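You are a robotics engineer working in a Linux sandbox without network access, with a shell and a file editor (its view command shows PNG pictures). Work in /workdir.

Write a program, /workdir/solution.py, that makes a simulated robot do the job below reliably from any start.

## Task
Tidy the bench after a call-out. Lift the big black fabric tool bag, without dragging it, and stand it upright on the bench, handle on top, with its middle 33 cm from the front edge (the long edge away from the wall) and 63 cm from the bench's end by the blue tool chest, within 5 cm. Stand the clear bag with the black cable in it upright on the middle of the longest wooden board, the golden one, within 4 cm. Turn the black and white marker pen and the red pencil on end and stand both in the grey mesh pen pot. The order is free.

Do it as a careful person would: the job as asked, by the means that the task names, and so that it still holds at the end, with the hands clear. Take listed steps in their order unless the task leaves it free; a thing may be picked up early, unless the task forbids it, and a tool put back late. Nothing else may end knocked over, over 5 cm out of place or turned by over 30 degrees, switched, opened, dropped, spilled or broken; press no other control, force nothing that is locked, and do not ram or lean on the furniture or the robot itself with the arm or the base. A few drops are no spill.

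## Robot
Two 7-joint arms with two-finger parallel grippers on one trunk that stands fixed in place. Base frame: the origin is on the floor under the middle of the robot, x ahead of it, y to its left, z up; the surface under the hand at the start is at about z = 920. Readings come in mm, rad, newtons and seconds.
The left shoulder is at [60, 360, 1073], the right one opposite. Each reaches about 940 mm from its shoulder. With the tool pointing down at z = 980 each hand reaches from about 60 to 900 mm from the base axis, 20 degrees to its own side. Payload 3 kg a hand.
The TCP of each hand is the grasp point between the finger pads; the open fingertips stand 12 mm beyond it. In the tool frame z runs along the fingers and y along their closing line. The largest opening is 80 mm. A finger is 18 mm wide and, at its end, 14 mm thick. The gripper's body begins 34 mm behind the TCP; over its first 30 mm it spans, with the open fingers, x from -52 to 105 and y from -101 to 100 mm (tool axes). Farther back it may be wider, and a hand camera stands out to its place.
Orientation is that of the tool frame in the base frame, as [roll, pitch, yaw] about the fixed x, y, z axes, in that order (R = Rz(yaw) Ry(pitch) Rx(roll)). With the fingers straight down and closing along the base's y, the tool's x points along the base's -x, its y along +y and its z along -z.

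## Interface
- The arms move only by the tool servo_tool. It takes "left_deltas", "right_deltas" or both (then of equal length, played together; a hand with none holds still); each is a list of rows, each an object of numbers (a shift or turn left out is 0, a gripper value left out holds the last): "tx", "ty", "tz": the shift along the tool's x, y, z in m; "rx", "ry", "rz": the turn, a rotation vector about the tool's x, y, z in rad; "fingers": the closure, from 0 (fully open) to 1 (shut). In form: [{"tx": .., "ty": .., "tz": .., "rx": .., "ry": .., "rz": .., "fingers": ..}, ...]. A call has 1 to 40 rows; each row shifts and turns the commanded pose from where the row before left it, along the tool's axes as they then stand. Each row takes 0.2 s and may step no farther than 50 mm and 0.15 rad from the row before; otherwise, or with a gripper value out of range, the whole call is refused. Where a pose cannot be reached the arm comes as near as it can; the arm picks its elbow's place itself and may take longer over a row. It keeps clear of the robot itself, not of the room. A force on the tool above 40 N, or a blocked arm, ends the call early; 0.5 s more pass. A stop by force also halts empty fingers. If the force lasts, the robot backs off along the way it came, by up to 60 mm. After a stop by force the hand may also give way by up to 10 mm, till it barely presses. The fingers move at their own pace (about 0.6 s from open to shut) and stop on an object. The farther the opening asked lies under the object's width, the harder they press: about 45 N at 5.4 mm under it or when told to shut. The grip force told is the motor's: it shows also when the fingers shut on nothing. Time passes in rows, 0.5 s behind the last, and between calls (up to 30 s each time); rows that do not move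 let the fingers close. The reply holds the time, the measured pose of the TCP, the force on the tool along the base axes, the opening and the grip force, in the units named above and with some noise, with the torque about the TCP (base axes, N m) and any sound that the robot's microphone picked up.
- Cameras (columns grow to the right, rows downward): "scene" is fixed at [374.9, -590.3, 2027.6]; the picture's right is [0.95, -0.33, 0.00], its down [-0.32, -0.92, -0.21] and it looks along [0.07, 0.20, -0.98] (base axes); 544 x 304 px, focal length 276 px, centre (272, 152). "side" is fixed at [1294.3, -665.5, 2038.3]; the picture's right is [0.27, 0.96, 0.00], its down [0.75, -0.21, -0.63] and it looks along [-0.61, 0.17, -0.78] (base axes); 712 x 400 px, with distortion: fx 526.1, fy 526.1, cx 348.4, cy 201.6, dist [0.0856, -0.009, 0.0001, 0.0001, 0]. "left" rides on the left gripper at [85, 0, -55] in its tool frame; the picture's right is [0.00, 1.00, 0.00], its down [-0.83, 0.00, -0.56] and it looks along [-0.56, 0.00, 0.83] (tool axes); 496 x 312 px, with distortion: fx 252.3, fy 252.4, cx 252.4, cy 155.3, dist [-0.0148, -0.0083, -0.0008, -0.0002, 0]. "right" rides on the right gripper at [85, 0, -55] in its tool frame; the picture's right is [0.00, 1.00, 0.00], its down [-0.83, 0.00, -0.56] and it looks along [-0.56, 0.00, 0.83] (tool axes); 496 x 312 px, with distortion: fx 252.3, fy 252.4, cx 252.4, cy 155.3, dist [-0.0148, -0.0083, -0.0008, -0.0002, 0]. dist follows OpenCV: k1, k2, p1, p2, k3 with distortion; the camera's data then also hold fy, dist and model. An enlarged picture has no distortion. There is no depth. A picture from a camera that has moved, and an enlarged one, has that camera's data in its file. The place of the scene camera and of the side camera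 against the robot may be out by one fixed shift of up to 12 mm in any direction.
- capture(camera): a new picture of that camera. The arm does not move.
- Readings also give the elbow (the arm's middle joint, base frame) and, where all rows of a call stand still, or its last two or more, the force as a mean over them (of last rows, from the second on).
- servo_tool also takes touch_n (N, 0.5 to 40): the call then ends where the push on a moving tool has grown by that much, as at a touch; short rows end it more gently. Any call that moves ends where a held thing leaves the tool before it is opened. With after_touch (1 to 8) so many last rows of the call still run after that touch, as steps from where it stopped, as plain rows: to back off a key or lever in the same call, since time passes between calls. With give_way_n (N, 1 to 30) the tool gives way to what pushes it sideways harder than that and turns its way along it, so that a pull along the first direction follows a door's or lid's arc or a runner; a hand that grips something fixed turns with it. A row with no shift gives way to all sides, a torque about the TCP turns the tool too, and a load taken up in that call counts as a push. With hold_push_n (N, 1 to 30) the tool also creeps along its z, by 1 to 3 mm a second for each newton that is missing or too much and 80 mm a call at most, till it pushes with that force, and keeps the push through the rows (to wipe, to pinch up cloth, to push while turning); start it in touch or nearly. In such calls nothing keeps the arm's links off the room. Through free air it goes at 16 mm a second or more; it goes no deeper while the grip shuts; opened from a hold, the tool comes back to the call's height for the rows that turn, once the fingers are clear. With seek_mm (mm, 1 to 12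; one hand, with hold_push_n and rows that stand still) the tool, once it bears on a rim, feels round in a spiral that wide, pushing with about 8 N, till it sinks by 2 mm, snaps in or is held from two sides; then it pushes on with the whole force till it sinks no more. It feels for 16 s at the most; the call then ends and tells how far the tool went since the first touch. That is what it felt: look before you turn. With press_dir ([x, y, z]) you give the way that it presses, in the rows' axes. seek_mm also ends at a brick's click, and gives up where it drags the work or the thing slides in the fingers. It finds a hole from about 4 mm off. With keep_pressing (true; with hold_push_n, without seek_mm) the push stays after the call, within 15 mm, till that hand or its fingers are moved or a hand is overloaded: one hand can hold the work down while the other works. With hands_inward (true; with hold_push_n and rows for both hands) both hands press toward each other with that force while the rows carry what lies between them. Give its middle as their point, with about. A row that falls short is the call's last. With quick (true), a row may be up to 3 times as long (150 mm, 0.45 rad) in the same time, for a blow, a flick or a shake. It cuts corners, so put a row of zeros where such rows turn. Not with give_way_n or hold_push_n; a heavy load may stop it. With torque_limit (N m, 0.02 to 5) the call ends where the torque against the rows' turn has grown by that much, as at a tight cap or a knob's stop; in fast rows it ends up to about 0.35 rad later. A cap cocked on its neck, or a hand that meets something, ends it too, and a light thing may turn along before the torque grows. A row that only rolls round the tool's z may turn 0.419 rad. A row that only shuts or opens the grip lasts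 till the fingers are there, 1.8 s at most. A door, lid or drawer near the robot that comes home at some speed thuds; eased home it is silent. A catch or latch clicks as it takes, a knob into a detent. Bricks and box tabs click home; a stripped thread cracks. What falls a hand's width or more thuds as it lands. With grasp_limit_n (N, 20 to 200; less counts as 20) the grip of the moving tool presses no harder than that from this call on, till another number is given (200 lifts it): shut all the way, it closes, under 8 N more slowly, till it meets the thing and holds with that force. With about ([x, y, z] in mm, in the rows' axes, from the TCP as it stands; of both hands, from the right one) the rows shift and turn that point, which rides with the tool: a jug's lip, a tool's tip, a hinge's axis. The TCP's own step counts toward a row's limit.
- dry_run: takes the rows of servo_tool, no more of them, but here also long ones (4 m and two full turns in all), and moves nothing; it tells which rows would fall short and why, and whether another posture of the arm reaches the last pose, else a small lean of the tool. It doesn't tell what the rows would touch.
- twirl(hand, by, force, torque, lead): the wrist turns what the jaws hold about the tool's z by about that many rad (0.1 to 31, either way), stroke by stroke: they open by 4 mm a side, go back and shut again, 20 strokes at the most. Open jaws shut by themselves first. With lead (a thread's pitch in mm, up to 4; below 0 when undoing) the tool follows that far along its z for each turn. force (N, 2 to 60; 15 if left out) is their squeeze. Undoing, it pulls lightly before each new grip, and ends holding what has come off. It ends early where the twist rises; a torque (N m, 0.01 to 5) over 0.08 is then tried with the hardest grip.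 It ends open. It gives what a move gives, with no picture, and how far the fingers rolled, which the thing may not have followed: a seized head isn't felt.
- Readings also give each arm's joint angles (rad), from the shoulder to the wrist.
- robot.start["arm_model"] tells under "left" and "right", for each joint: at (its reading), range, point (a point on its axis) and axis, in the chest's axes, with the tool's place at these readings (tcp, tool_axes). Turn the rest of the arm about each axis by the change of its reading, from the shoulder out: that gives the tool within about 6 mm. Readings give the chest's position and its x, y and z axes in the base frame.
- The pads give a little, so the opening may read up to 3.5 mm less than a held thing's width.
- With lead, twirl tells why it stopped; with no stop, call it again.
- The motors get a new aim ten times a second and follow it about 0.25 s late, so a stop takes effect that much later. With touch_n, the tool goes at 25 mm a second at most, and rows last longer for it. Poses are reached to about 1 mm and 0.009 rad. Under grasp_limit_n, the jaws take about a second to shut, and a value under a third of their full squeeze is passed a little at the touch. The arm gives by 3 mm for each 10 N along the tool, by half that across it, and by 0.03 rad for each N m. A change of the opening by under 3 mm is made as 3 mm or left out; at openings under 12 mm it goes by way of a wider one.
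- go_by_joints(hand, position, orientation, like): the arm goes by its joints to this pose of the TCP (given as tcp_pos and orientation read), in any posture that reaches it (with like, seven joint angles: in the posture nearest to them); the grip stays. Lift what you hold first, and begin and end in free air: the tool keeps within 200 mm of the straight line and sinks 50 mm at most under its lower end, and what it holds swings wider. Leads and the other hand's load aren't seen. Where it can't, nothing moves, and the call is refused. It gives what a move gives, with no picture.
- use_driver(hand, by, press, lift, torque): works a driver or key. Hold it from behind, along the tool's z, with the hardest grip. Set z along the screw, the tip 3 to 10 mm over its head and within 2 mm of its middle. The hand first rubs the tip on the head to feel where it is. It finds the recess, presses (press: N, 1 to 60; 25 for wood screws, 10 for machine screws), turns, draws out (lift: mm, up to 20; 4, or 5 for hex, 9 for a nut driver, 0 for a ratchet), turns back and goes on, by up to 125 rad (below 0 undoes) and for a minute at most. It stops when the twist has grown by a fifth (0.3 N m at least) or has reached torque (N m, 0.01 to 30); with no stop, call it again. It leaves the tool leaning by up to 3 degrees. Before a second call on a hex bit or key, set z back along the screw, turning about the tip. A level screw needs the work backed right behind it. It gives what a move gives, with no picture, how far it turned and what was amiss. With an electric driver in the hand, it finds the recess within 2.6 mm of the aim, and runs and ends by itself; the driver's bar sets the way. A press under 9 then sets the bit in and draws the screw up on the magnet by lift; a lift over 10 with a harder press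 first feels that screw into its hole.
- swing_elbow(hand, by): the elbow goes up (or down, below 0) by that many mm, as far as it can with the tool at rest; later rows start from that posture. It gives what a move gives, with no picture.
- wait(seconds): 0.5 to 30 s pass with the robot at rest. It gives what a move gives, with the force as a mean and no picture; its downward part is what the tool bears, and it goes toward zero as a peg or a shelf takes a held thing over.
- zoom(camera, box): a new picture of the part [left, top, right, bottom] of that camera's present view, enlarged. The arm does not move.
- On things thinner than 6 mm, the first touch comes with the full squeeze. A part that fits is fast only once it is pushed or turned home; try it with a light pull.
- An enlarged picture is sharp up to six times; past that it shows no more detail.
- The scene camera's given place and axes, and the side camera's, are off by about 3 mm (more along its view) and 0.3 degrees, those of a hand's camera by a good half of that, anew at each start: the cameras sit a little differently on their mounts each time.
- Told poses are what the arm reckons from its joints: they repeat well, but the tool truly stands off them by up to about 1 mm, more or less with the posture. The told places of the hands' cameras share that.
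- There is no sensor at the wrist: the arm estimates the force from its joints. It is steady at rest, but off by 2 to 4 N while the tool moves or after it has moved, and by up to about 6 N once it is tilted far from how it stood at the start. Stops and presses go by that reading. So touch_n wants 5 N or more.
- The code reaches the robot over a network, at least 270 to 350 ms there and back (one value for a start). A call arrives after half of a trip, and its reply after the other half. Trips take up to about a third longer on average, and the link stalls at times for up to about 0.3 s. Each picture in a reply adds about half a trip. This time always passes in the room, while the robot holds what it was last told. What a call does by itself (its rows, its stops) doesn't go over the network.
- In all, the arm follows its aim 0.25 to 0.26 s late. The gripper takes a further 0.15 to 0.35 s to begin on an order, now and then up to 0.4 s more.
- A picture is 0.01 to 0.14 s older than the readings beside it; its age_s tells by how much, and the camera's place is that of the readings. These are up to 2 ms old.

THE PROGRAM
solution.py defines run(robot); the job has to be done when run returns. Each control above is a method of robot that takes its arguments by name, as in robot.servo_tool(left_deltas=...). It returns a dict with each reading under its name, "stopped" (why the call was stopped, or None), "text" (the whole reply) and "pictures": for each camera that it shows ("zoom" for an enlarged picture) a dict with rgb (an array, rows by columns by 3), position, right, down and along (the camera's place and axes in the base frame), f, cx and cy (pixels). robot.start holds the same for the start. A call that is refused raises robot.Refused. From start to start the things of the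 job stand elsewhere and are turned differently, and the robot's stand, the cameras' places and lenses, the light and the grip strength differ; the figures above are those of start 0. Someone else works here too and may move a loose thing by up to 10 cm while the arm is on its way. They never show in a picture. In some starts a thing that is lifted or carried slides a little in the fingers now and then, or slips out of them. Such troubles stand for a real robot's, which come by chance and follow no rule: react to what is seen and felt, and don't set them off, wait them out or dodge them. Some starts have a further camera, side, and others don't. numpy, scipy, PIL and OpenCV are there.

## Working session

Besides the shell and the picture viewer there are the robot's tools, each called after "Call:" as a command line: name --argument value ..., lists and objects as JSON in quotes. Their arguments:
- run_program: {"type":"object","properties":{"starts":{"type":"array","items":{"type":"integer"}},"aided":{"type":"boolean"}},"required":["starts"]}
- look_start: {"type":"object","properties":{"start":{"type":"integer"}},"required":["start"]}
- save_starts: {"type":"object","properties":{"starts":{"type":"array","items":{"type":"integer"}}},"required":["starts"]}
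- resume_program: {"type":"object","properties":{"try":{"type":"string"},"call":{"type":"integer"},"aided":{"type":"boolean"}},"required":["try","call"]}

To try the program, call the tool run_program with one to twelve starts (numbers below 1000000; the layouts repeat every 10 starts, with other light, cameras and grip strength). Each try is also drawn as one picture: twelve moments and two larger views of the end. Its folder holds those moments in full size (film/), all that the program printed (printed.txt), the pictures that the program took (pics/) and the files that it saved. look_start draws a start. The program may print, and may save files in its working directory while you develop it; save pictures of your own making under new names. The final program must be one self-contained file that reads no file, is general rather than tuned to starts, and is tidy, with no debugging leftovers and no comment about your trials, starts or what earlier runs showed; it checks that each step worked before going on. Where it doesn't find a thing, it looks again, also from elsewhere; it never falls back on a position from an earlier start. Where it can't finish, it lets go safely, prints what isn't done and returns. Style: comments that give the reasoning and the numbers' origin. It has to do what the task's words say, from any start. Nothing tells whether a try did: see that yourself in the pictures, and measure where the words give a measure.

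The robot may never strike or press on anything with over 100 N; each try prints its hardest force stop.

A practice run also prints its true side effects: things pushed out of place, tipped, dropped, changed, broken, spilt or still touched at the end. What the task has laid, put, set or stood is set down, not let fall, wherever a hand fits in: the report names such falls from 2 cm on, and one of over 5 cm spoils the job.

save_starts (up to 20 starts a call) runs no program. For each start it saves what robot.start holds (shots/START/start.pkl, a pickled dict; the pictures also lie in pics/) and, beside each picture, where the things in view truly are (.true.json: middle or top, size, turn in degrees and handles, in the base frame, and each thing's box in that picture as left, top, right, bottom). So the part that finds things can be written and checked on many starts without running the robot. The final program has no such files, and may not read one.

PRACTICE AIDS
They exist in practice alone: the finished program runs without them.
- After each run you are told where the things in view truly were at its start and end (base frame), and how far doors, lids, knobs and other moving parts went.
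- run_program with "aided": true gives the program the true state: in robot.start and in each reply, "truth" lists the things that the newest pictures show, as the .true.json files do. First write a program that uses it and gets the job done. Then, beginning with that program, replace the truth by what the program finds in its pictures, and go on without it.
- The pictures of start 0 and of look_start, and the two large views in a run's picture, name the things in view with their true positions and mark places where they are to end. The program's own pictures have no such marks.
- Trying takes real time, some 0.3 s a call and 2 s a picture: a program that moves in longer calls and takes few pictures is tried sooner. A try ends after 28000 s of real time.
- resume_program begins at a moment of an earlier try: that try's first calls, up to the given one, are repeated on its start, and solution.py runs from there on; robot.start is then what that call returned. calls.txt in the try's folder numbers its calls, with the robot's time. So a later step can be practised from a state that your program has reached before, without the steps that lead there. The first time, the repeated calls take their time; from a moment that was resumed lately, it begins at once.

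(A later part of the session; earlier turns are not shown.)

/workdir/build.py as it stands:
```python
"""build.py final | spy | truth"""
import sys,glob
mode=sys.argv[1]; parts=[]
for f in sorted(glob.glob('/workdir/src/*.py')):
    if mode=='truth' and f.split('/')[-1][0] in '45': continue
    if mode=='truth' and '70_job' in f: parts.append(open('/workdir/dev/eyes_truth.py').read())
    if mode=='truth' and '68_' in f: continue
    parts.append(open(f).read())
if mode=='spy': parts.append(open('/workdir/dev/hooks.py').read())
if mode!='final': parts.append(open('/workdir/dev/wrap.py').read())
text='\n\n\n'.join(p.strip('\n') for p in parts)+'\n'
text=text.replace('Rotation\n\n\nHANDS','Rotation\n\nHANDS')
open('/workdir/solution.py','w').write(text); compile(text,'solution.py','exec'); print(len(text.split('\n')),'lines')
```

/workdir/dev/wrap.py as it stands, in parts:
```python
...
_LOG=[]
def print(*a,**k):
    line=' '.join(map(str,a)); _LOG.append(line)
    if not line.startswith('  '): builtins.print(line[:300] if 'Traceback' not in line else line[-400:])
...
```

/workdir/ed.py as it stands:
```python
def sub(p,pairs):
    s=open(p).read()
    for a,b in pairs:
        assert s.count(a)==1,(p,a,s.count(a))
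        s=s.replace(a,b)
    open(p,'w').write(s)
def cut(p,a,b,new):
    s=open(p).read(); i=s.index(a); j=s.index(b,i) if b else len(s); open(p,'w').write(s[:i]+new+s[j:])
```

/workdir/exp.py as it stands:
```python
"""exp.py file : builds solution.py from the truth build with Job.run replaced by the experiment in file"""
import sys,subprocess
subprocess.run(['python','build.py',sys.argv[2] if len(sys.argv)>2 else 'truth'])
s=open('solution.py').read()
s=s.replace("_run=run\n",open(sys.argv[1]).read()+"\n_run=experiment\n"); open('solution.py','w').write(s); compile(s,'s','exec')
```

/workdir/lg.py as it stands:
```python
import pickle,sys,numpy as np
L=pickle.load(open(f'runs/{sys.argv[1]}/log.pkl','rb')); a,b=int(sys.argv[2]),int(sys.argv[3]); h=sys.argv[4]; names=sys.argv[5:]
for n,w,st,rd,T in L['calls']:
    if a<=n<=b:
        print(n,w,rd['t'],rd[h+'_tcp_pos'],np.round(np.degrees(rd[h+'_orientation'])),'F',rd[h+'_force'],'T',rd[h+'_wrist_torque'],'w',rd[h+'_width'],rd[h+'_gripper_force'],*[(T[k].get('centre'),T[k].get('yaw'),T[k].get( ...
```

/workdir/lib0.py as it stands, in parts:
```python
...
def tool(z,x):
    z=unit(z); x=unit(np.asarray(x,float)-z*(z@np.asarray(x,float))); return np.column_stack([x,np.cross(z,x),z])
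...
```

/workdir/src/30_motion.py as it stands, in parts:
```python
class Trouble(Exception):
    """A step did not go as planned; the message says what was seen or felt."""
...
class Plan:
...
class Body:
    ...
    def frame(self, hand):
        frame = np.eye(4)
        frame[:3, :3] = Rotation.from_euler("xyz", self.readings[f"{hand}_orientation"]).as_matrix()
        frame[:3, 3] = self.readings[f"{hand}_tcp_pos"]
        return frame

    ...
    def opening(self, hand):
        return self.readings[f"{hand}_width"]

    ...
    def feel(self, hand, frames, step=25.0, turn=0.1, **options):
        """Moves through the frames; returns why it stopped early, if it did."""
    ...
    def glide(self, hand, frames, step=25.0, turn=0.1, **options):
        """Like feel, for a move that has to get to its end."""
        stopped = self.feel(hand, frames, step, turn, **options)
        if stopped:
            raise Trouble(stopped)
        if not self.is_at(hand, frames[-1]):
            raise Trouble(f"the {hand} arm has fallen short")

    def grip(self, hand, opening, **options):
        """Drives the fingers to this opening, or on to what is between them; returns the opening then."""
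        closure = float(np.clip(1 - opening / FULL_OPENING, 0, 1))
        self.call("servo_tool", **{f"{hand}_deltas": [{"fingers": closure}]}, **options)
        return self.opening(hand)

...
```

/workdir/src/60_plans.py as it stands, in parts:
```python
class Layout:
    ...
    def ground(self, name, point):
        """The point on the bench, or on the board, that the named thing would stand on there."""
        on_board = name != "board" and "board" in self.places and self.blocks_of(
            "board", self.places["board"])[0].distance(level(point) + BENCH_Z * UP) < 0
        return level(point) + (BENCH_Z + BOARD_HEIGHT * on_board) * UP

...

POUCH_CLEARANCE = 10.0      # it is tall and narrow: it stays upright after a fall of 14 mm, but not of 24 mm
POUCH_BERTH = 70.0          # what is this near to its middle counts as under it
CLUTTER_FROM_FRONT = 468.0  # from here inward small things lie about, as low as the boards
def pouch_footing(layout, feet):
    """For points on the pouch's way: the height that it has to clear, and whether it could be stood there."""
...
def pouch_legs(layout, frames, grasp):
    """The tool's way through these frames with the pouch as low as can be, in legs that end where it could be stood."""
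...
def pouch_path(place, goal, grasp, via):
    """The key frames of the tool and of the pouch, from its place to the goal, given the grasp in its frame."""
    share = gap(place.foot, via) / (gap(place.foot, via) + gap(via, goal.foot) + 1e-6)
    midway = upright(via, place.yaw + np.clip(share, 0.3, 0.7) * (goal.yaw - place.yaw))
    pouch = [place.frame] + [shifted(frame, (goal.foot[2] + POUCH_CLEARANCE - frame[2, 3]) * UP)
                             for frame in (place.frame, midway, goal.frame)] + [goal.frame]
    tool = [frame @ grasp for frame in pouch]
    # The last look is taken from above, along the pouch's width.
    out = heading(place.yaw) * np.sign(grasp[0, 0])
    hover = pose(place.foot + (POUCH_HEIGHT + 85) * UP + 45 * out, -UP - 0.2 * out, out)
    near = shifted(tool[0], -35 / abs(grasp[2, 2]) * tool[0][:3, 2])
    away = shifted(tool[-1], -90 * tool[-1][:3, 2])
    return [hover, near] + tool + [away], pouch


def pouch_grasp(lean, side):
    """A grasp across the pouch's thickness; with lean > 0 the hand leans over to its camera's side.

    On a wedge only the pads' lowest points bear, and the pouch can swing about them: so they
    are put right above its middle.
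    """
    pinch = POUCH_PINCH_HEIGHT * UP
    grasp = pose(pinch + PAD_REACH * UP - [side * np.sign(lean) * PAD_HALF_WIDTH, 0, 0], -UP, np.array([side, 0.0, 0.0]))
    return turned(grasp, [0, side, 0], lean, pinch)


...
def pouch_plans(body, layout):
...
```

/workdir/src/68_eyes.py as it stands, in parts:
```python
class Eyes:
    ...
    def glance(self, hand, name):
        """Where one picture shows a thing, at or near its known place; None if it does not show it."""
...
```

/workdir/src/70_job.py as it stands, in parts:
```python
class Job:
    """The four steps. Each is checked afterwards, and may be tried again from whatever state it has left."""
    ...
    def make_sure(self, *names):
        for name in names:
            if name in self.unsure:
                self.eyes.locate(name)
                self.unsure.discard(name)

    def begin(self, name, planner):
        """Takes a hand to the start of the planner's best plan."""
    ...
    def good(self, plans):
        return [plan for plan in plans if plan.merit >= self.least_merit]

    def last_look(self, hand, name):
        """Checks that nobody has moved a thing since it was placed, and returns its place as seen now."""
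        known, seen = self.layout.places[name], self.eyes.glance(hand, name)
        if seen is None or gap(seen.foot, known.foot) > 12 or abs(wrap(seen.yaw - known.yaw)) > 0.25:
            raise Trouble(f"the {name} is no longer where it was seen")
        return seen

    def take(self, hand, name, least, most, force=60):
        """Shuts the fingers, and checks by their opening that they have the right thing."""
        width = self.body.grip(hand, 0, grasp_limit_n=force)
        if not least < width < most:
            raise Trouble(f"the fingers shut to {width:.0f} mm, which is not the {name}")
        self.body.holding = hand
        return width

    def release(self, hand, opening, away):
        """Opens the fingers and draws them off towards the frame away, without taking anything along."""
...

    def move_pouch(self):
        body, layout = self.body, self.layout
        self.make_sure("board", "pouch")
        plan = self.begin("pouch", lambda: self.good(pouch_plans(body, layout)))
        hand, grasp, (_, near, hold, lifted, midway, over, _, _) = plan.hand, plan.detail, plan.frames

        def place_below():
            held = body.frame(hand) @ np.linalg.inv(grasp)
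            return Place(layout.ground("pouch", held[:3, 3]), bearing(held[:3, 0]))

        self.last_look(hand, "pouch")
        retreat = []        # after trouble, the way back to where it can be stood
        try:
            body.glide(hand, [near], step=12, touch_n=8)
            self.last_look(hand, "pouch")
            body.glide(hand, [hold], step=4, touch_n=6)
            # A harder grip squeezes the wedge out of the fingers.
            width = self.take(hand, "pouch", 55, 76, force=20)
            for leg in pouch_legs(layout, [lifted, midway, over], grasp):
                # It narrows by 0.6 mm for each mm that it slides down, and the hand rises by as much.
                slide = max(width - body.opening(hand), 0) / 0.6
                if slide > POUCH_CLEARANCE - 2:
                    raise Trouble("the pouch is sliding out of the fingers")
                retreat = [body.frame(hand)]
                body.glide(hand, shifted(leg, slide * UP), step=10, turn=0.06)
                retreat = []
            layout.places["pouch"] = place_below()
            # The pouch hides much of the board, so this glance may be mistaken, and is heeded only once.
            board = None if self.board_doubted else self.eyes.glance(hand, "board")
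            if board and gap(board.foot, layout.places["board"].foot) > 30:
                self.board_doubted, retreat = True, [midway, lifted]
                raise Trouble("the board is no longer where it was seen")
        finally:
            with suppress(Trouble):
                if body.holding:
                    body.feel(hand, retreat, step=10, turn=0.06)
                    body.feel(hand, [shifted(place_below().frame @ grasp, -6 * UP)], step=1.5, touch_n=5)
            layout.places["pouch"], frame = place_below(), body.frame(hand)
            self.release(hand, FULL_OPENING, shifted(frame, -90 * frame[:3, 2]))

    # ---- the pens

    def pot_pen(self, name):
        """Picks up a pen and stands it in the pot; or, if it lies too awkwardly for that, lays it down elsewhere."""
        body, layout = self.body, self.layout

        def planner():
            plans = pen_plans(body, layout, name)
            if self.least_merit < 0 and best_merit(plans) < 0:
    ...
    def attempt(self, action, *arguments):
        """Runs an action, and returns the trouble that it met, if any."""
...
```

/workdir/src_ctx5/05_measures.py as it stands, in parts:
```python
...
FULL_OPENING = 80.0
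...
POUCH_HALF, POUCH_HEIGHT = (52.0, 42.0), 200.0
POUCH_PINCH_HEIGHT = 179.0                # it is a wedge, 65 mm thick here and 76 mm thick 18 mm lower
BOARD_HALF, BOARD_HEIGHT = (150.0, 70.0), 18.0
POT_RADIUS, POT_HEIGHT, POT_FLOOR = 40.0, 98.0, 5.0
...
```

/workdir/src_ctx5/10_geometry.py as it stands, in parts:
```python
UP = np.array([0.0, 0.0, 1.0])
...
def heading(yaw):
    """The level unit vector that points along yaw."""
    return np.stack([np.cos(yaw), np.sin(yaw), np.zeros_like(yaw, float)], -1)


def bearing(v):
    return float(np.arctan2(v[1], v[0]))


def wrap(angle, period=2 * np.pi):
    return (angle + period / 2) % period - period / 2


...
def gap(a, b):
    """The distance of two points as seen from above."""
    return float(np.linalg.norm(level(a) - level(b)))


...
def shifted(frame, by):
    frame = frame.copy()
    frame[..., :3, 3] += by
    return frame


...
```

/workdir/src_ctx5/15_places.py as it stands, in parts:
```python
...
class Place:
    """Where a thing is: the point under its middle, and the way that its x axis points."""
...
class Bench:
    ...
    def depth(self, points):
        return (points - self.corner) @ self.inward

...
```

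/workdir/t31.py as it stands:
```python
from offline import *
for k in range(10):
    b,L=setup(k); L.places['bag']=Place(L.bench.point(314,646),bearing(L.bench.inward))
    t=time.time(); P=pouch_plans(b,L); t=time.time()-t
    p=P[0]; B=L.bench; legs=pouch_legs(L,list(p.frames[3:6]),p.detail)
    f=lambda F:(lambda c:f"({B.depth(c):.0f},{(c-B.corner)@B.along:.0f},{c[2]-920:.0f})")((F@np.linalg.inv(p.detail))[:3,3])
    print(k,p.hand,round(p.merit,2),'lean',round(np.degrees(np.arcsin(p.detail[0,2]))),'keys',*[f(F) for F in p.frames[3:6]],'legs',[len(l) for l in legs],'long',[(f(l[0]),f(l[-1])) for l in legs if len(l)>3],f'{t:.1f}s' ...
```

```bash
cd /workdir && cp -r src src_ctx6 && python - <<'EOF'
from ed import *
sub('src/05_measures.py',[("POUCH_PINCH_HEIGHT = 179.0                # it is a wedge, 65 mm thick here and 76 mm thick 18 mm lower\n",
"POUCH_TOP, POUCH_TAPER = 53.0, 0.57       # it is a wedge: this thick at the top, and this much more for each mm down\n")])
sub('src/60_plans.py',[
("POUCH_CLEARANCE = 10.0      # it is tall and narrow: it stays upright after a fall of 14 mm, but not of 24 mm\n",
 "POUCH_CLEARANCE = 8.0       # it is tall and narrow and would not stay upright after much of a fall\n"
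 "POUCH_PINCH = 33.0          # this far under its top it is 72 mm thick, which leaves each open finger 4 mm\n"),
("near = shifted(tool[0], -35 / abs","near = shifted(tool[0], -(POUCH_PINCH + 12) / abs"),
("""    are put right above its middle.
    \"\"\"
    pinch = POUCH_PINCH_HEIGHT * UP
""","""    are put right above its middle. They go as deep as they can: should it slip, its top stays between them.
    \"\"\"
    # The palm is 46 mm behind those points, and reaches 11 mm farther to the side.
    pinch = (POUCH_HEIGHT - min(POUCH_PINCH, 46 * np.cos(lean) - 11 * abs(np.sin(lean)) - 3)) * UP
""")])
cut('src/70_job.py',"    def move_pouch(self):","    # ---- the pens",'''    def move_pouch(self):
        body, layout = self.body, self.layout
        self.make_sure("board", "pouch")
        plan = self.begin("pouch", lambda: self.good(pouch_plans(body, layout)))
        hand, grasp, (_, near, hold, lifted, midway, over, _, _) = plan.hand, plan.detail, plan.frames

        def place_below():
            held = body.frame(hand) @ np.linalg.inv(grasp)
            return Place(layout.ground("pouch", held[:3, 3]), bearing(held[:3, 0]))

        def slide():
            """How far it has slid down in the fingers, told by the wedge's taper. The hand rises by as much."""
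            return max(width - body.opening(hand), 0) / POUCH_TAPER

        self.last_look(hand, "pouch")
        retreat = []        # after trouble, the way back to where it can be stood
        try:
            body.glide(hand, [near], step=12, touch_n=8)
            self.last_look(hand, "pouch")
            body.glide(hand, [hold], step=4, touch_n=6)
            # A harder grip squeezes the wedge out of the fingers.
            width = self.take(hand, "pouch", POUCH_TOP + 5, FULL_OPENING - 2, force=20)
            for leg in pouch_legs(layout, [lifted, midway, over], grasp):
                if slide() > POUCH_CLEARANCE:
                    raise Trouble("the pouch is sliding out of the fingers")
                retreat = [body.frame(hand)]
                body.glide(hand, shifted(leg, slide() * UP), step=10, turn=0.06)
                retreat = []
            layout.places["pouch"] = place_below()
            # The pouch hides much of the board, so this glance may be mistaken, and is heeded only once.
            board = None if self.board_doubted else self.eyes.glance(hand, "board")
            if board and gap(board.foot, layout.places["board"].foot) > 30:
                self.board_doubted, retreat = True, [midway, lifted]
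                raise Trouble("the board is no longer where it was seen")
        finally:
            with suppress(Trouble):
                if retreat and not body.holding and not pouch_footing(layout, place_below().foot)[1]:
                    # If it has not dropped all the way, it rests on an edge, and would topple if it were let go.
                    self.take(hand, "pouch", width - POUCH_TAPER * (BOARD_HEIGHT + 3), FULL_OPENING - 2, force=20)
                    retreat = shifted(np.array([body.frame(hand)] + retreat), slide() * UP)
                if body.holding:
                    body.feel(hand, retreat, step=10, turn=0.06)
                    body.feel(hand, [shifted(place_below().frame @ grasp, -6 * UP)], step=1.5, touch_n=5)
            layout.places["pouch"], frame = place_below(), body.frame(hand)
            self.release(hand, FULL_OPENING, shifted(frame, -90 * frame[:3, 2]))

''')
EOF
grep -n "POUCH_PINCH_HEIGHT" -r src t31.py t34.py; python build.py spy; python t31.py 2>&1 | tail -15 | cut -c1-200; sed -n 105,118p runs/021_start46/calls.txt
```

```text
1885 lines
0 right 0.98 lean 0 keys (349,1058,26) (532,999,26) (555,940,26) legs [3, 3, 18, 3, 3, 3, 1] long [('(393,1044,8)', '(517,1004,26)')] 1.7s
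1 left 0.93 lean -15 keys (386,1039,26) (510,990,26) (555,940,26) legs [19, 3, 3, 2] long [('(386,1039,8)', '(515,984,26)')] 4.4s
2 left 0.88 lean 15 keys (220,1025,26) (331,983,26) (555,940,26) legs [3, 3, 3, 3, 3, 3, 3, 3, 18, 3, 2] long [('(391,971,8)', '(518,947,26)')] 1.4s
3 left 0.85 lean -25 keys (365,1016,26) (540,978,26) (555,940,26) legs [3, 18, 3, 3, 3] long [('(388,1011,8)', '(517,983,26)')] 1.6s
4 left 0.85 lean 25 keys (214,1220,26) (382,1058,26) (471,1055,26) legs [3, 3, 3, 18, 3, 3, 3, 3, 3, 1] long [('(265,1171,8)', '(360,1079,26)')] 4.3s
5 right 0.85 lean 25 keys (346,1168,26) (370,1014,26) (555,940,26) legs [3, 3, 3, 3, 3, 3, 3, 3, 17, 3, 2] long [('(400,1002,26)', '(518,955,26)')] 2.8s
6 left 0.81 lean 25 keys (362,1119,26) (400,1014,26) (599,910,26) legs [3, 3, 3, 3, 27, 3, 2] long [('(395,1029,8)', '(565,928,26)')] 5.8s
7 right 0.98 lean 0 keys (385,1144,26) (390,1002,26) (555,940,26) legs [3, 3, 3, 3, 3, 3, 19, 3, 2] long [('(390,1002,8)', '(519,953,26)')] 1.4s
8 right 0.45 lean -42 keys (260,1224,26) (368,1042,26) (541,946,26) legs [3, 3, 3, 3, 3, 3, 3, 3, 3, 3, 20, 3] long [('(388,1030,8)', '(520,957,26)')] 5.4s
9 right 0.88 lean -15 keys (372,1192,26) (538,991,26) (543,950,26) legs [3, 3, 18, 3, 3, 3, 3, 3, 3, 2] long [('(401,1156,26)', '(483,1056,26)')] 2.6s
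105 247.6 s go_by_joints
106 249.4 s go_by_joints
107 249.8 s capture
108 258.5 s go_by_joints
109 260.6 s go_by_joints
110 262.6 s go_by_joints
111 263.0 s dry_run
112 264.1 s servo_tool
113 264.4 s capture
114 268.7 s servo_tool
115 269.1 s capture
116 273.1 s servo_tool
117 274.9 s servo_tool
118 276.6 s servo_tool
```

```bash
cd /workdir && cat > dev/x8.py <<'EOF'
def experiment(robot):
    job=Job(robot); L,body=job.layout,job.body; h='left'; rng=np.random.default_rng(SEED)
    robot.capture(camera='scene'); robot.capture(camera=h)
    def true(n):
        t=robot.T[n]; return Place(np.array(t['centre'][:2]+[round(t['foot_top_z'][0]/18-920/18)*18+920.]),np.radians(t['yaw']))
    b=robot.T['bench wing top']; ex=heading(np.radians(b['yaw']+90)); al=np.cross(ex,UP)
    L.bench=Bench(np.array(b['top'])-485*ex-630*al,ex,al); L.places['board']=true('board'); L.places['pouch']=true('pouch')
    board=L.places['board']; yaw0=L.places['pouch'].yaw
    job.unsure=set(); job.board_doubted=True; job.last_look=lambda *a:None
    def begin(name,planner):
        place=true('pouch'); place.foot[:2]+=rng.normal(0,1.7,2); L.places['pouch']=place
        on=place.foot[2]>925
        goal=Place(board.foot-175*ex+rng.uniform(0,60)*al,yaw0+rng.uniform(*YAWS)) if on else Place(board.foot+18*UP-25*ex+rng.uniform(0,40)*al,place.yaw)
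        side=1 if heading(place.yaw)@body.frame(h)[:3,0]>0 else -1
        grasp=pouch_grasp(np.radians(LEAN),side); fr=np.array(pouch_path(place,goal,grasp,(place.foot+goal.foot)/2)[0])
        body.feel(h,[shifted(fr[1],20*UP)]); job.info=(on,goal)
        return Plan(h,fr,None,None,1,grasp)
    job.begin=begin
    ok=0
    for k in range(COUNT):
        n0=robot.n; tr=job.attempt(job.move_pouch); t=robot.T['pouch']
        if tr is None and t['tilt']<4: ok+=1; continue
        rows=[(n,rd[h+'_width'],T['pouch']) for n,w,st,rd,T in robot.calls if n>n0 and st and 'left the' in st]
        builtins.print(k,'back' if job.info[0] else 'fwd',[(n,w,round(L.bench.depth(np.array(p['centre']))),p['tilt'],p['foot_top_z'][0]) for n,w,p in rows],'end',round(L.bench.depth(np.array(t['centre']))),t['tilt'],t['foot_top_z'][0],'yaw',round(np.degrees(wrap(np.radians(t['yaw'])-bearing(al),np.pi))))
        if t['tilt']>5: break
    builtins.print('plain carries',ok)
EOF
mk(){ sed "1i SEED=$1; YAWS=($2); LEAN=$3; COUNT=$4" dev/x8.py > dev/x8r.py; python exp.py dev/x8r.py spy; }; declare -f mk > dev/mk8.sh; mk 1 "0,0.3" 25 24
```

```text
1885 lines
```

Call:
resume_program --try "021_start46" --call 113 --aided true

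```text
start 46: the program ran to its end; ended at 287 s after 13 calls; force stops 0; side effects: cable bag tipped; picture: runs/022_start46/film.png
truly, at the start (base frame, mm): packed tool bag middle [502.0, 155.0, 1042.0], turned -94.0 degrees; bench wing top top [720.0, 380.0, 920.0], turned -90.0 degrees; bagged cable middle [597.0, -109.0, 1020.0], turned -104.0 degrees; oak sign board middle [834.0, 100.0, 929.0], turned -85.0 degrees; marker pen middle [283.0, -219.0, 929.0], turned -22.0 degrees; pen pot middle [358.0, -103.0, 969.0], turned 146.0 degrees; pencil middle [307.0, 189.0, 924.0], turned 70.0 degrees; maple plaque middle [790.0, 380.0, 929.0], turned -90.0 degrees; bench brush middle [685.0, 640.0, 959.0], turned -88.0 degrees; sponge middle [575.0, 615.0, 936.0]
truly, at the end (base frame, mm): packed tool bag middle [545.0, 368.0, 1042.0], turned -89.0 degrees; bench wing top top [720.0, 380.0, 920.0], turned -90.0 degrees; bagged cable middle [611.0, -227.0, 972.0], turned -112.0 degrees; oak sign board middle [834.0, 100.0, 929.0], turned -85.0 degrees; marker pen middle [283.0, -219.0, 929.0], turned -22.0 degrees; pen pot middle [358.0, -103.0, 969.0], turned 146.0 degrees; pencil middle [307.0, 189.0, 924.0], turned 70.0 degrees; straight router bit middle [790.0, -175.0, 955.0], turned -90.0 degrees; v groove router bit middle [820.0, -175.0, 953.0], turned -90.0 degrees; spare collet middle [710.0, -180.0, 929.0], turned -90.0 degrees; ball nose router bit middle [850.0, -175.0, 952.0], turned -90.0 degrees; cutter block middle [820.0, -175.0, 934.0], turned 0.0 degrees; pine offcut middle [970.0, -125.0, 947.0], turned -105.0 degrees; pine offcut middle [970.0, -125.0, 929.0], turned -70.0 degrees; engraved shop sign middle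 [1010.0, 60.0, 929.0], turned -93.0 degrees
Trouble: it has slipped out of the fingers
0 fwd [(9, 59.2, 378, 89, 929.0)] end 376 90 920.0 yaw -22
plain carries 0
END bag off 23 tilt 0 | pouch off 396 tilt 90 [920.0, 1024.0] | marker off 138 tilt 0 z [920.0, 938.0] | pencil off 296 tilt 0 z [920.0, 928.0] | calls 13 pics 3 t 286.4 real 12
```

```bash
cd /workdir && python lg.py 022_start46 1 13 left pouch | cut -c1-260; cat runs/022_start46/full.txt | cut -c1-200
```

```text
1 capture scene 264.4 [605.4, -67.2, 1204.9] [180.  11.  77.] F [1.4, -1.1, -0.2] T [0.17, 0.2, 0.05] w 79.9 0.1 ([597.0, -109.0, 1020.0], -104.0, 0, [920.0, 1120.0]) 
2 capture left 264.4 [605.4, -67.2, 1204.9] [180.  11.  77.] F [1.4, -1.1, -0.2] T [0.17, 0.2, 0.05] w 79.9 0.1 ([597.0, -109.0, 1020.0], -104.0, 0, [920.0, 1120.0]) 
3 servo_tool 267.0 [601.5, -91.1, 1167.6] [-180.   25.   76.] F [2.5, -0.6, 0.2] T [0.04, 0.2, 0.02] w 79.9 0.0 ([597.0, -109.0, 1020.0], -104.0, 0, [920.0, 1120.0]) 
4 servo_tool 268.7 [602.2, -89.6, 1146.4] [180.  25.  76.] F [3.1, 0.6, 1.1] T [-0.04, 0.36, -0.09] w 79.9 0.1 ([597.0, -109.0, 1020.0], -104.0, 0, [920.0, 1120.0]) 
5 servo_tool 272.1 [597.1, -110.9, 1102.0] [180.  25.  76.] F [2.6, -0.9, -0.3] T [0.03, 0.24, 0.01] w 79.9 0.2 ([597.0, -109.0, 1020.0], -104.0, 0, [920.0, 1120.0]) 
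6 servo_tool 273.6 [596.5, -111.3, 1101.5] [180.  25.  76.] F [0.9, -0.6, 0.5] T [0.21, -0.01, -0.01] w 72.7 19.5 ([597.0, -110.0, 1020.0], -104.0, 0, [920.0, 1120.0]) 
7 servo_tool 275.0 [608.3, -100.0, 1108.9] [-180.   25.   76.] F [1.5, 0.0, -2.3] T [0.06, 0.18, -0.09] w 72.7 20.2 ([608.0, -99.0, 1027.0], -104.0, 1, [927.0, 1128.0]) 
8 servo_tool 276.5 [624.4, -83.6, 1110.1] [-180.   25.   76.] F [1.6, -1.4, -2.3] T [0.17, 0.22, 0.05] w 72.7 19.8 ([625.0, -82.0, 1029.0], -104.0, 0, [928.0, 1129.0]) 
9 servo_tool 279.2 [671.5, -39.9, 1127.1] [180.  25.  76.] F [2.6, -1.1, -0.4] T [-0.01, 0.21, -0.11] w 59.2 0.1 ([613.0, -226.0, 982.0], -109.0, 89, [929.0, 1035.0]) STOP
10 servo_tool 280.3 [671.7, -39.7, 1127.0] [180.  25.  76.] F [2.7, -0.9, -0.4] T [0.1, 0.25, -0.1] w 34.4 0.0 ([611.0, -227.0, 972.0], -112.0, 90, [920.0, 1024.0]) 
11 servo_tool 282.1 [671.7, -39.6, 1126.9] [180.  25.  76.] F [2.7, -0.9, -0.4] T [0.08, 0.29, -0.13] w 79.9 0.1 ([611.0, -227.0, 972.0], -112.0, 90, [920.0, 1024.0]) 
12 servo_tool 284.5 [674.6, -25.8, 1159.1] [180.  25.  76.] F [3.4, 0.5, 0.3] T [-0.02, 0.42, -0.14] w 79.9 0.0 ([611.0, -227.0, 972.0], -112.0, 90, [920.0, 1024.0]) 
13 servo_tool 286.4 [680.6, -1.1, 1208.5] [180.  25.  76.] F [0.4, -1.3, -0.4] T [0.21, 0.06, 0.03] w 79.9 0.0 ([611.0, -227.0, 972.0], -112.0, 90, [920.0, 1024.0]) 
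  c6 take pouch left w=72.7 F=19.5
  ~ call 9 servo_tool: pouch moved [ -12. -144.  -47.] to [613.0, -226.0, 982.0] yaw -104.0->-109.0 tilt 89 hand dist 243 t=279.2
  ! call 9 servo_tool stopped: stopped in row 10 (left hand): the held thing left the tool; the commanded pose is now the measured one
  ~ call 10 servo_tool: pouch moved [ -2.  -1. -10.] to [611.0, -227.0, 972.0] yaw -109.0->-112.0 tilt 90 hand dist 251 t=280.3
Trouble: it has slipped out of the fingers
```

```bash
cd /workdir && mk(){ sed "1i SEED=$1; YAWS=($2); LEAN=$3; COUNT=$4; POUCH_PINCH=$5; POUCH_CLEARANCE=$6" dev/x8.py > dev/x8r.py; python exp.py dev/x8r.py spy; }; declare -f mk > dev/mk8.sh; mk 2 "0,0.3" 25 30 21 10
```

```text
1885 lines
```

Call:
resume_program --try "021_start46" --call 113 --aided true

```text
start 46: the program ran to its end; ended at 755 s after 287 calls; force stops 0; side effects: none; picture: runs/023_start46/film.png
truly, at the start (base frame, mm): packed tool bag middle [502.0, 155.0, 1042.0], turned -94.0 degrees; bench wing top top [720.0, 380.0, 920.0], turned -90.0 degrees; bagged cable middle [597.0, -109.0, 1020.0], turned -104.0 degrees; oak sign board middle [834.0, 100.0, 929.0], turned -85.0 degrees; marker pen middle [283.0, -219.0, 929.0], turned -22.0 degrees; pen pot middle [358.0, -103.0, 969.0], turned 146.0 degrees; pencil middle [307.0, 189.0, 924.0], turned 70.0 degrees; maple plaque middle [790.0, 380.0, 929.0], turned -90.0 degrees; bench brush middle [685.0, 640.0, 959.0], turned -88.0 degrees; sponge middle [575.0, 615.0, 936.0]
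truly, at the end (base frame, mm): packed tool bag middle [545.0, 368.0, 1042.0], turned -89.0 degrees; bench wing top top [720.0, 380.0, 920.0], turned -90.0 degrees; bagged cable middle [718.0, -25.0, 1020.0], turned -119.0 degrees; oak sign board middle [834.0, 100.0, 929.0], turned -84.0 degrees; marker pen middle [283.0, -219.0, 929.0], turned -22.0 degrees; pen pot middle [358.0, -103.0, 969.0], turned 146.0 degrees; pencil middle [307.0, 189.0, 924.0], turned 70.0 degrees; straight router bit middle [790.0, -175.0, 955.0], turned -90.0 degrees; v groove router bit middle [820.0, -175.0, 953.0], turned -90.0 degrees; spare collet middle [710.0, -180.0, 929.0], turned -90.0 degrees; ball nose router bit middle [850.0, -175.0, 952.0], turned -90.0 degrees; cutter block middle [820.0, -175.0, 934.0], turned 0.0 degrees; pine offcut middle [970.0, -125.0, 947.0], turned -105.0 degrees; pine offcut middle [970.0, -125.0, 929.0], turned -70.0 degrees; engraved shop sign middle [1010.0, 60.0, 929.0], turned -93.0 degrees; laptop lock cable middle [961.0, -295.0, 924.0]
: it has slipped out of the fingers
1 fwd [(20, 50.4, 428, 4, 919.0)] end 436 0 920.0 yaw -13
Trouble: it has slipped out of the fingers
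2 fwd [(29, 59.4, 506, 3, 936.0)] end 432 0 920.0 yaw -21
Trouble: it has slipped out of the fingers
3 fwd [(40, 57.8, 495, 17, 919.0), (42, 48.6, 467, 1, 921.0)] end 468 0 920.0 yaw -28
Trouble: it has slipped out of the fingers
4 fwd [(50, 54.7, 468, 0, 920.0)] end 468 0 920.0 yaw -28
Trouble: the left arm has fallen short
5 fwd [] end 468 0 920.0 yaw -28
Trouble: the left arm has fallen short
6 fwd [] end 469 0 920.0 yaw -28
Trouble: the left arm has fallen short
7 fwd [] end 469 0 920.0 yaw -28
Trouble: the left arm has fallen short
8 fwd [] end 469 0 920.0 yaw -28
Trouble: the left arm has fallen short
9 fwd [] end 468 0 920.0 yaw -27
Trouble: the left arm has fallen short
10 fwd [] end 469 0 920.0 yaw -27
Trouble: the left arm has fallen short
11 fwd [] end 469 0 920.0 yaw -28
Trouble: the left arm has fallen short
12 fwd [] end 469 0 920.0 yaw -28
Trouble: the left arm has fallen short
13 fwd [] end 468 0 920.0 yaw -28
Trouble: it has slipped out of the fingers
14 fwd [(149, 56.0, 480, 1, 920.0)] end 482 0 920.0 yaw -28
Trouble: the left arm has fallen short
15 fwd [] end 482 0 920.0 yaw -28
Trouble: the left arm has fallen short
16 fwd [] end 481 0 920.0 yaw -28
Trouble: the left arm has fallen short
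17 fwd [] end 480 0 920.0 yaw -28
Trouble: the left arm has fallen short
18 fwd [] end 477 0 920.0 yaw -29
Trouble: the left arm has fallen short
19 fwd [] end 478 0 920.0 yaw -29
Trouble: the left arm has fallen short
20 fwd [] end 479 0 920.0 yaw -29
Trouble: it has slipped out of the fingers
21 fwd [(218, 59.4, 482, 0, 920.0)] end 482 0 920.0 yaw -29
Trouble: the left arm has fallen short
22 fwd [] end 482 0 920.0 yaw -29
Trouble: the left arm has fallen short
23 fwd [] end 483 0 920.0 yaw -29
Trouble: the left arm has fallen short
24 fwd [] end 483 0 920.0 yaw -29
Trouble: the left arm has fallen short
25 fwd [] end 483 0 920.0 yaw -29
Trouble: the left arm has fallen short
26 fwd [] end 483 0 920.0 yaw -29
Trouble: the left arm has fallen short
27 fwd [] end 483 0 920.0 yaw -29
Trouble: the left arm has fallen short
28 fwd [] end 483 0 920.0 yaw -29
Trouble: the left arm has fallen short
29 fwd [] end 483 0 920.0 yaw -29
plain carries 0
END bag off 23 tilt 0 | pouch off 171 tilt 0 [920.0, 1120.0] | marker off 138 tilt 0 z [920.0, 938.0] | pencil off 296 tilt 0 z [920.0, 928.0] | calls 287 pics 3 t 754.7 real 290
```

```bash
cd /workdir && python - <<'EOF'
from ed import *
sub('dev/x8.py',[("yaw0=L.places['pouch'].yaw","yaw0=np.radians(-35); globals()['print']=lambda *a:_LOG.append(' '.join(map(str,a)))"),
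("goal=Place(board.foot-175*ex+rng.uniform(0,60)*al,yaw0+rng.uniform(*YAWS)) if on else Place(board.foot+18*UP-25*ex+rng.uniform(0,40)*al,place.yaw)",
 "goal=Place(board.foot-175*ex+rng.uniform(0,60)*al,yaw0+rng.uniform(*YAWS)) if on else Place(board.foot+18*UP-25*ex+rng.uniform(-10,20)*al,yaw0+rng.uniform(*YAWS))"),
("        builtins.print(k,'back' if job.info[0] else 'fwd',[(n,w,round(L.bench.depth(np.array(p['centre']))),p['tilt'],p['foot_top_z'][0]) for n,w,p in rows],'end',round(L.bench.depth(np.array(t['centre']))),t['tilt'],t['foot_top_z'][0],'yaw',round(np.degrees(wrap(np.radians(t['yaw'])-bearing(al),np.pi))))",
 "        builtins.print('B' if job.info[0] else 'F',*[f\"c{n} w{w:.0f} d{L.bench.depth(np.array(p['centre'])):.0f} t{p['tilt']}\" for n,w,p in rows],'' if rows else str(tr)[-14:],f\"> d{L.bench.depth(np.array(t['centre'])):.0f} t{t['tilt']} z{t['foot_top_z'][0]-920:.0f}\",end='; ')\n        if 'short' in str(tr): break")])
EOF
. dev/mk8.sh; mk 3 "-0.2,0.2" 25 40 21 10
```

```text
1885 lines
```

Call:
resume_program --try "021_start46" --call 113 --aided true

```text
start 46: the program ran to its end; ended at 329 s after 33 calls; force stops 0; side effects: none; picture: runs/024_start46/film.png
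truly, at the start (base frame, mm): packed tool bag middle [502.0, 155.0, 1042.0], turned -94.0 degrees; bench wing top top [720.0, 380.0, 920.0], turned -90.0 degrees; bagged cable middle [597.0, -109.0, 1020.0], turned -104.0 degrees; oak sign board middle [834.0, 100.0, 929.0], turned -85.0 degrees; marker pen middle [283.0, -219.0, 929.0], turned -22.0 degrees; pen pot middle [358.0, -103.0, 969.0], turned 146.0 degrees; pencil middle [307.0, 189.0, 924.0], turned 70.0 degrees; maple plaque middle [790.0, 380.0, 929.0], turned -90.0 degrees; bench brush middle [685.0, 640.0, 959.0], turned -88.0 degrees; sponge middle [575.0, 615.0, 936.0]
truly, at the end (base frame, mm): packed tool bag middle [545.0, 368.0, 1042.0], turned -89.0 degrees; bench wing top top [720.0, 380.0, 920.0], turned -90.0 degrees; bagged cable middle [717.0, 110.0, 1030.0], turned 9.0 degrees; oak sign board middle [834.0, 100.0, 929.0], turned -85.0 degrees; marker pen middle [283.0, -219.0, 929.0], turned -22.0 degrees; pen pot middle [358.0, -103.0, 969.0], turned 146.0 degrees; pencil middle [307.0, 189.0, 924.0], turned 70.0 degrees; straight router bit middle [790.0, -175.0, 955.0], turned -90.0 degrees; v groove router bit middle [820.0, -175.0, 953.0], turned -90.0 degrees; maple plaque middle [790.0, 380.0, 929.0], turned -90.0 degrees; spare collet middle [710.0, -180.0, 929.0], turned -90.0 degrees; ball nose router bit middle [850.0, -175.0, 952.0], turned -90.0 degrees; cutter block middle [820.0, -175.0, 934.0], turned 0.0 degrees; engraved shop sign middle [1010.0, 60.0, 929.0], turned -93.0 degrees
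F c9 w60 d448 t7  > d459 t0 z0; B c29 w61 d486 t17  > d482 t16 z-1; plain carries 1
```

```bash
cd /workdir && python lg.py 024_start46 26 33 left pouch | cut -c1-260; python lg.py 024_start46 7 12 left pouch | cut -c1-260;  python lg.py 023_start46 38 45 left pouch | cut -c1-260; python lg.py 023_start46 18 22 left pouch | cut -c1-260
```

```text
26 servo_tool 316.0 [811.4, 100.8, 1131.0] [-180.   25.  138.] F [2.9, -0.4, 0.0] T [0.1, 0.43, -0.09] w 79.9 0.1 ([811.0, 97.0, 1038.0], -42.0, 0, [938.0, 1138.0]) 
27 servo_tool 317.8 [810.9, 100.3, 1131.7] [180.  25. 138.] F [2.6, 0.1, 0.0] T [0.05, 0.42, -0.16] w 65.0 17.9 ([813.0, 99.0, 1038.0], -42.0, 0, [938.0, 1138.0]) 
28 servo_tool 319.4 [797.2, 98.5, 1141.8] [-180.   25.  139.] F [2.8, -0.5, -1.6] T [0.12, 0.34, -0.03] w 65.0 18.0 ([798.0, 98.0, 1048.0], -42.0, 1, [947.0, 1149.0]) 
29 servo_tool 322.0 [728.2, 85.6, 1141.5] [180.  25. 142.] F [3.6, -0.7, 1.2] T [0.18, 0.42, -0.01] w 60.7 0.3 ([721.0, 97.0, 1030.0], 1.0, 17, [919.0, 1141.0]) STOP
30 servo_tool 323.0 [728.3, 85.3, 1141.6] [180.  25. 142.] F [3.6, -1.2, 1.0] T [0.16, 0.37, 0.07] w 32.2 0.1 ([714.0, 104.0, 1031.0], 7.0, 19, [919.0, 1142.0]) 
31 servo_tool 324.8 [728.1, 85.2, 1141.7] [180.  25. 142.] F [3.3, -0.7, 0.0] T [0.13, 0.37, -0.04] w 79.9 0.0 ([717.0, 110.0, 1030.0], 9.0, 16, [919.0, 1140.0]) 
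32 servo_tool 327.0 [716.6, 94.5, 1172.7] [180.  25. 142.] F [1.7, -1.3, -0.8] T [0.09, 0.23, 0.01] w 79.9 0.1 ([717.0, 110.0, 1030.0], 9.0, 16, [919.0, 1140.0]) 
33 servo_tool 328.9 [697.5, 108.5, 1222.9] [180.  25. 142.] F [2.3, -1.3, -1.1] T [0.24, 0.34, 0.0] w 79.9 0.1 ([717.0, 110.0, 1030.0], 9.0, 16, [919.0, 1140.0]) 
7 servo_tool 274.7 [611.1, -106.1, 1123.4] [-180.   25.   79.] F [1.9, -0.8, -2.5] T [-0.03, 0.33, 0.0] w 64.8 17.7 ([612.0, -100.0, 1029.0], -101.0, 0, [929.0, 1130.0]) 
8 servo_tool 276.1 [628.3, -89.7, 1123.7] [-180.   25.   85.] F [1.7, -0.8, -1.7] T [0.09, 0.11, -0.07] w 64.8 17.7 ([628.0, -85.0, 1030.0], -95.0, 1, [929.0, 1130.0]) 
9 servo_tool 280.0 [707.3, -13.9, 1142.5] [180.  25. 112.] F [2.1, -1.0, -2.7] T [0.04, 0.17, -0.06] w 60.5 0.0 ([683.0, -21.0, 1023.0], -70.0, 7, [919.0, 1127.0]) STOP
10 servo_tool 281.0 [707.5, -13.7, 1142.7] [180.  25. 112.] F [2.2, -1.0, -2.5] T [0.03, 0.15, -0.08] w 35.5 0.0 ([696.0, -16.0, 1020.0], -70.0, 1, [920.0, 1121.0]) 
11 servo_tool 282.7 [707.5, -13.6, 1142.7] [180.  25. 112.] F [2.3, -1.0, -2.5] T [0.06, 0.15, -0.1] w 79.9 0.1 ([694.0, -17.0, 1020.0], -70.0, 0, [920.0, 1120.0]) 
12 servo_tool 285.1 [701.5, -0.3, 1174.0] [180.  25. 113.] F [2.4, -0.6, -0.9] T [0.06, 0.34, -0.17] w 79.9 0.0 ([694.0, -17.0, 1020.0], -70.0, 0, [920.0, 1120.0]) 
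38 servo_tool 343.9 [665.2, -69.4, 1113.9] [180.  25.  69.] F [2.9, -0.3, -0.3] T [0.12, 0.41, -0.02] w 79.9 0.2 ([667.0, -68.0, 1020.0], -111.0, 0, [920.0, 1120.0]) 
39 servo_tool 345.9 [665.4, -69.4, 1114.2] [180.  25.  69.] F [3.1, -0.5, -0.4] T [0.15, 0.43, -0.04] w 64.6 17.9 ([666.0, -67.0, 1020.0], -111.0, 0, [920.0, 1121.0]) 
40 servo_tool 350.3 [725.1, -0.2, 1145.7] [-180.   25.   69.] F [0.6, 0.7, -1.1] T [-0.1, 0.15, 0.05] w 57.8 19.1 ([730.0, 21.0, 1031.0], -110.0, 17, [919.0, 1143.0]) STOP
41 servo_tool 351.4 [725.2, -0.2, 1145.7] [-180.   25.   69.] F [0.9, 0.8, -1.2] T [-0.11, 0.11, 0.04] w 57.8 18.9 ([730.0, 21.0, 1031.0], -110.0, 17, [919.0, 1143.0]) 
42 servo_tool 352.8 [719.7, -7.1, 1154.0] [-180.   25.   69.] F [1.5, 0.4, -1.6] T [0.01, 0.27, -0.02] w 48.6 0.1 ([702.0, -42.0, 1022.0], -118.0, 1, [921.0, 1123.0]) STOP
43 servo_tool 354.6 [719.4, -7.3, 1153.8] [-180.   25.   69.] F [2.0, -0.2, -1.4] T [0.01, 0.38, 0.01] w 79.9 0.1 ([703.0, -39.0, 1020.0], -118.0, 0, [920.0, 1120.0]) 
44 servo_tool 356.7 [722.8, 4.3, 1177.5] [-180.   25.   69.] F [2.8, -0.7, 0.0] T [0.05, 0.21, -0.11] w 79.9 0.1 ([703.0, -39.0, 1020.0], -118.0, 0, [920.0, 1120.0]) 
45 servo_tool 357.7 [722.2, 5.6, 1181.0] [-180.   25.   69.] F [2.1, -1.0, -1.2] T [0.14, 0.21, -0.09] w 79.9 0.2 ([703.0, -39.0, 1020.0], -118.0, 0, [920.0, 1120.0]) 
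18 servo_tool 302.9 [620.6, -83.1, 1114.7] [180.  25.  76.] F [2.8, -0.5, 1.8] T [0.01, 0.3, 0.02] w 64.6 18.2 ([622.0, -82.0, 1021.0], -104.0, 1, [920.0, 1121.0]) 
19 servo_tool 304.3 [631.5, -72.9, 1122.5] [-180.   25.   76.] F [1.8, -0.9, -2.2] T [0.04, 0.19, -0.07] w 64.6 18.5 ([632.0, -72.0, 1028.0], -104.0, 1, [928.0, 1129.0]) 
20 servo_tool 307.1 [676.5, -39.0, 1142.2] [180.  25.  76.] F [1.9, -0.8, -0.3] T [0.14, 0.27, -0.17] w 50.4 0.1 ([663.0, -56.0, 1022.0], -103.0, 4, [919.0, 1125.0]) STOP
21 servo_tool 308.2 [676.6, -39.0, 1142.1] [180.  25.  76.] F [1.8, -0.2, -0.4] T [0.07, 0.23, -0.11] w 25.4 0.0 ([671.0, -58.0, 1020.0], -103.0, 0, [920.0, 1120.0]) 
22 servo_tool 310.0 [676.5, -39.0, 1142.1] [180.  25.  76.] F [1.8, -0.3, -0.4] T [0.1, 0.21, -0.1] w 79.6 0.3 ([671.0, -58.0, 1020.0], -103.0, 0, [920.0, 1120.0]) 
```

```bash
cd /workdir && python - <<'EOF'
from ed import *
sub('src/70_job.py',[("""            # A harder grip squeezes the wedge out of the fingers.
            width = self.take(hand, "pouch", POUCH_TOP + 5, FULL_OPENING - 2, force=20)
""","""            width = self.take_pouch(hand, POUCH_TOP + 5)
"""),
("""self.take(hand, "pouch", width - POUCH_TAPER * (BOARD_HEIGHT + 3), FULL_OPENING - 2, force=20)""",
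 """self.take_pouch(hand, width - POUCH_TAPER * (BOARD_HEIGHT + 3))"""),
("""    def move_pouch(self):
""","""    def take_pouch(self, hand, least):
        \"\"\"Takes the wedge gently. Fingers that went on closing would shoot it out, should it begin to slide.\"\"\"
        width = self.take(hand, "pouch", least, FULL_OPENING - 2, force=20)
        return self.body.grip(hand, width - SQUEEZE)

    def move_pouch(self):
""")])
EOF
mk(){ sed "1i SEED=$1; YAWS=($2); LEAN=$3; COUNT=$4; POUCH_PINCH=$5; POUCH_CLEARANCE=$6; SQUEEZE=$7" dev/x8.py > dev/x8r.py; python exp.py dev/x8r.py spy; }; declare -f mk > dev/mk8.sh; mk 3 "-0.2,0.2" 25 40 33 8 3
```

```text
1889 lines
```

Call:
resume_program --try "021_start46" --call 113 --aided true

```text
start 46: the program ran to its end; ended at 343 s after 42 calls; force stops 0; side effects: cable bag tipped; picture: runs/025_start46/film.png
truly, at the start (base frame, mm): packed tool bag middle [502.0, 155.0, 1042.0], turned -94.0 degrees; bench wing top top [720.0, 380.0, 920.0], turned -90.0 degrees; bagged cable middle [597.0, -109.0, 1020.0], turned -104.0 degrees; oak sign board middle [834.0, 100.0, 929.0], turned -85.0 degrees; marker pen middle [283.0, -219.0, 929.0], turned -22.0 degrees; pen pot middle [358.0, -103.0, 969.0], turned 146.0 degrees; pencil middle [307.0, 189.0, 924.0], turned 70.0 degrees; maple plaque middle [790.0, 380.0, 929.0], turned -90.0 degrees; bench brush middle [685.0, 640.0, 959.0], turned -88.0 degrees; sponge middle [575.0, 615.0, 936.0]
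truly, at the end (base frame, mm): packed tool bag middle [545.0, 368.0, 1042.0], turned -89.0 degrees; bench wing top top [720.0, 380.0, 920.0], turned -90.0 degrees; bagged cable middle [601.0, 56.0, 972.0], turned -174.0 degrees; oak sign board middle [834.0, 100.0, 929.0], turned -85.0 degrees; marker pen middle [283.0, -219.0, 929.0], turned -22.0 degrees; pen pot middle [358.0, -103.0, 969.0], turned 146.0 degrees; pencil middle [307.0, 189.0, 924.0], turned 70.0 degrees; v groove router bit middle [820.0, -175.0, 953.0], turned -90.0 degrees; straight router bit middle [790.0, -175.0, 955.0], turned -90.0 degrees; ball nose router bit middle [850.0, -175.0, 952.0], turned -90.0 degrees; engraved shop sign middle [1010.0, 60.0, 929.0], turned -93.0 degrees; cutter block middle [820.0, -175.0, 934.0], turned 0.0 degrees; spare collet middle [710.0, -180.0, 929.0], turned -90.0 degrees; lid middle [1080.0, 260.0, 1039.0], turned -90.0 degrees; pine offcut middle [970.0, -125.0, 947.0], turned -105.0 degrees; maple plaque middle [790.0, 380.0, 929.0], turned -90.0 degrees
F s the tool got > d363 t0 z0; F c16 w70 d484 t3  > d476 t0 z0; F c26 w65 d474 t0  > d474 t0 z0; F c36 w68 d515 t15 c39 w59 d522 t10  > d366 t90 z0; plain carries 0
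```

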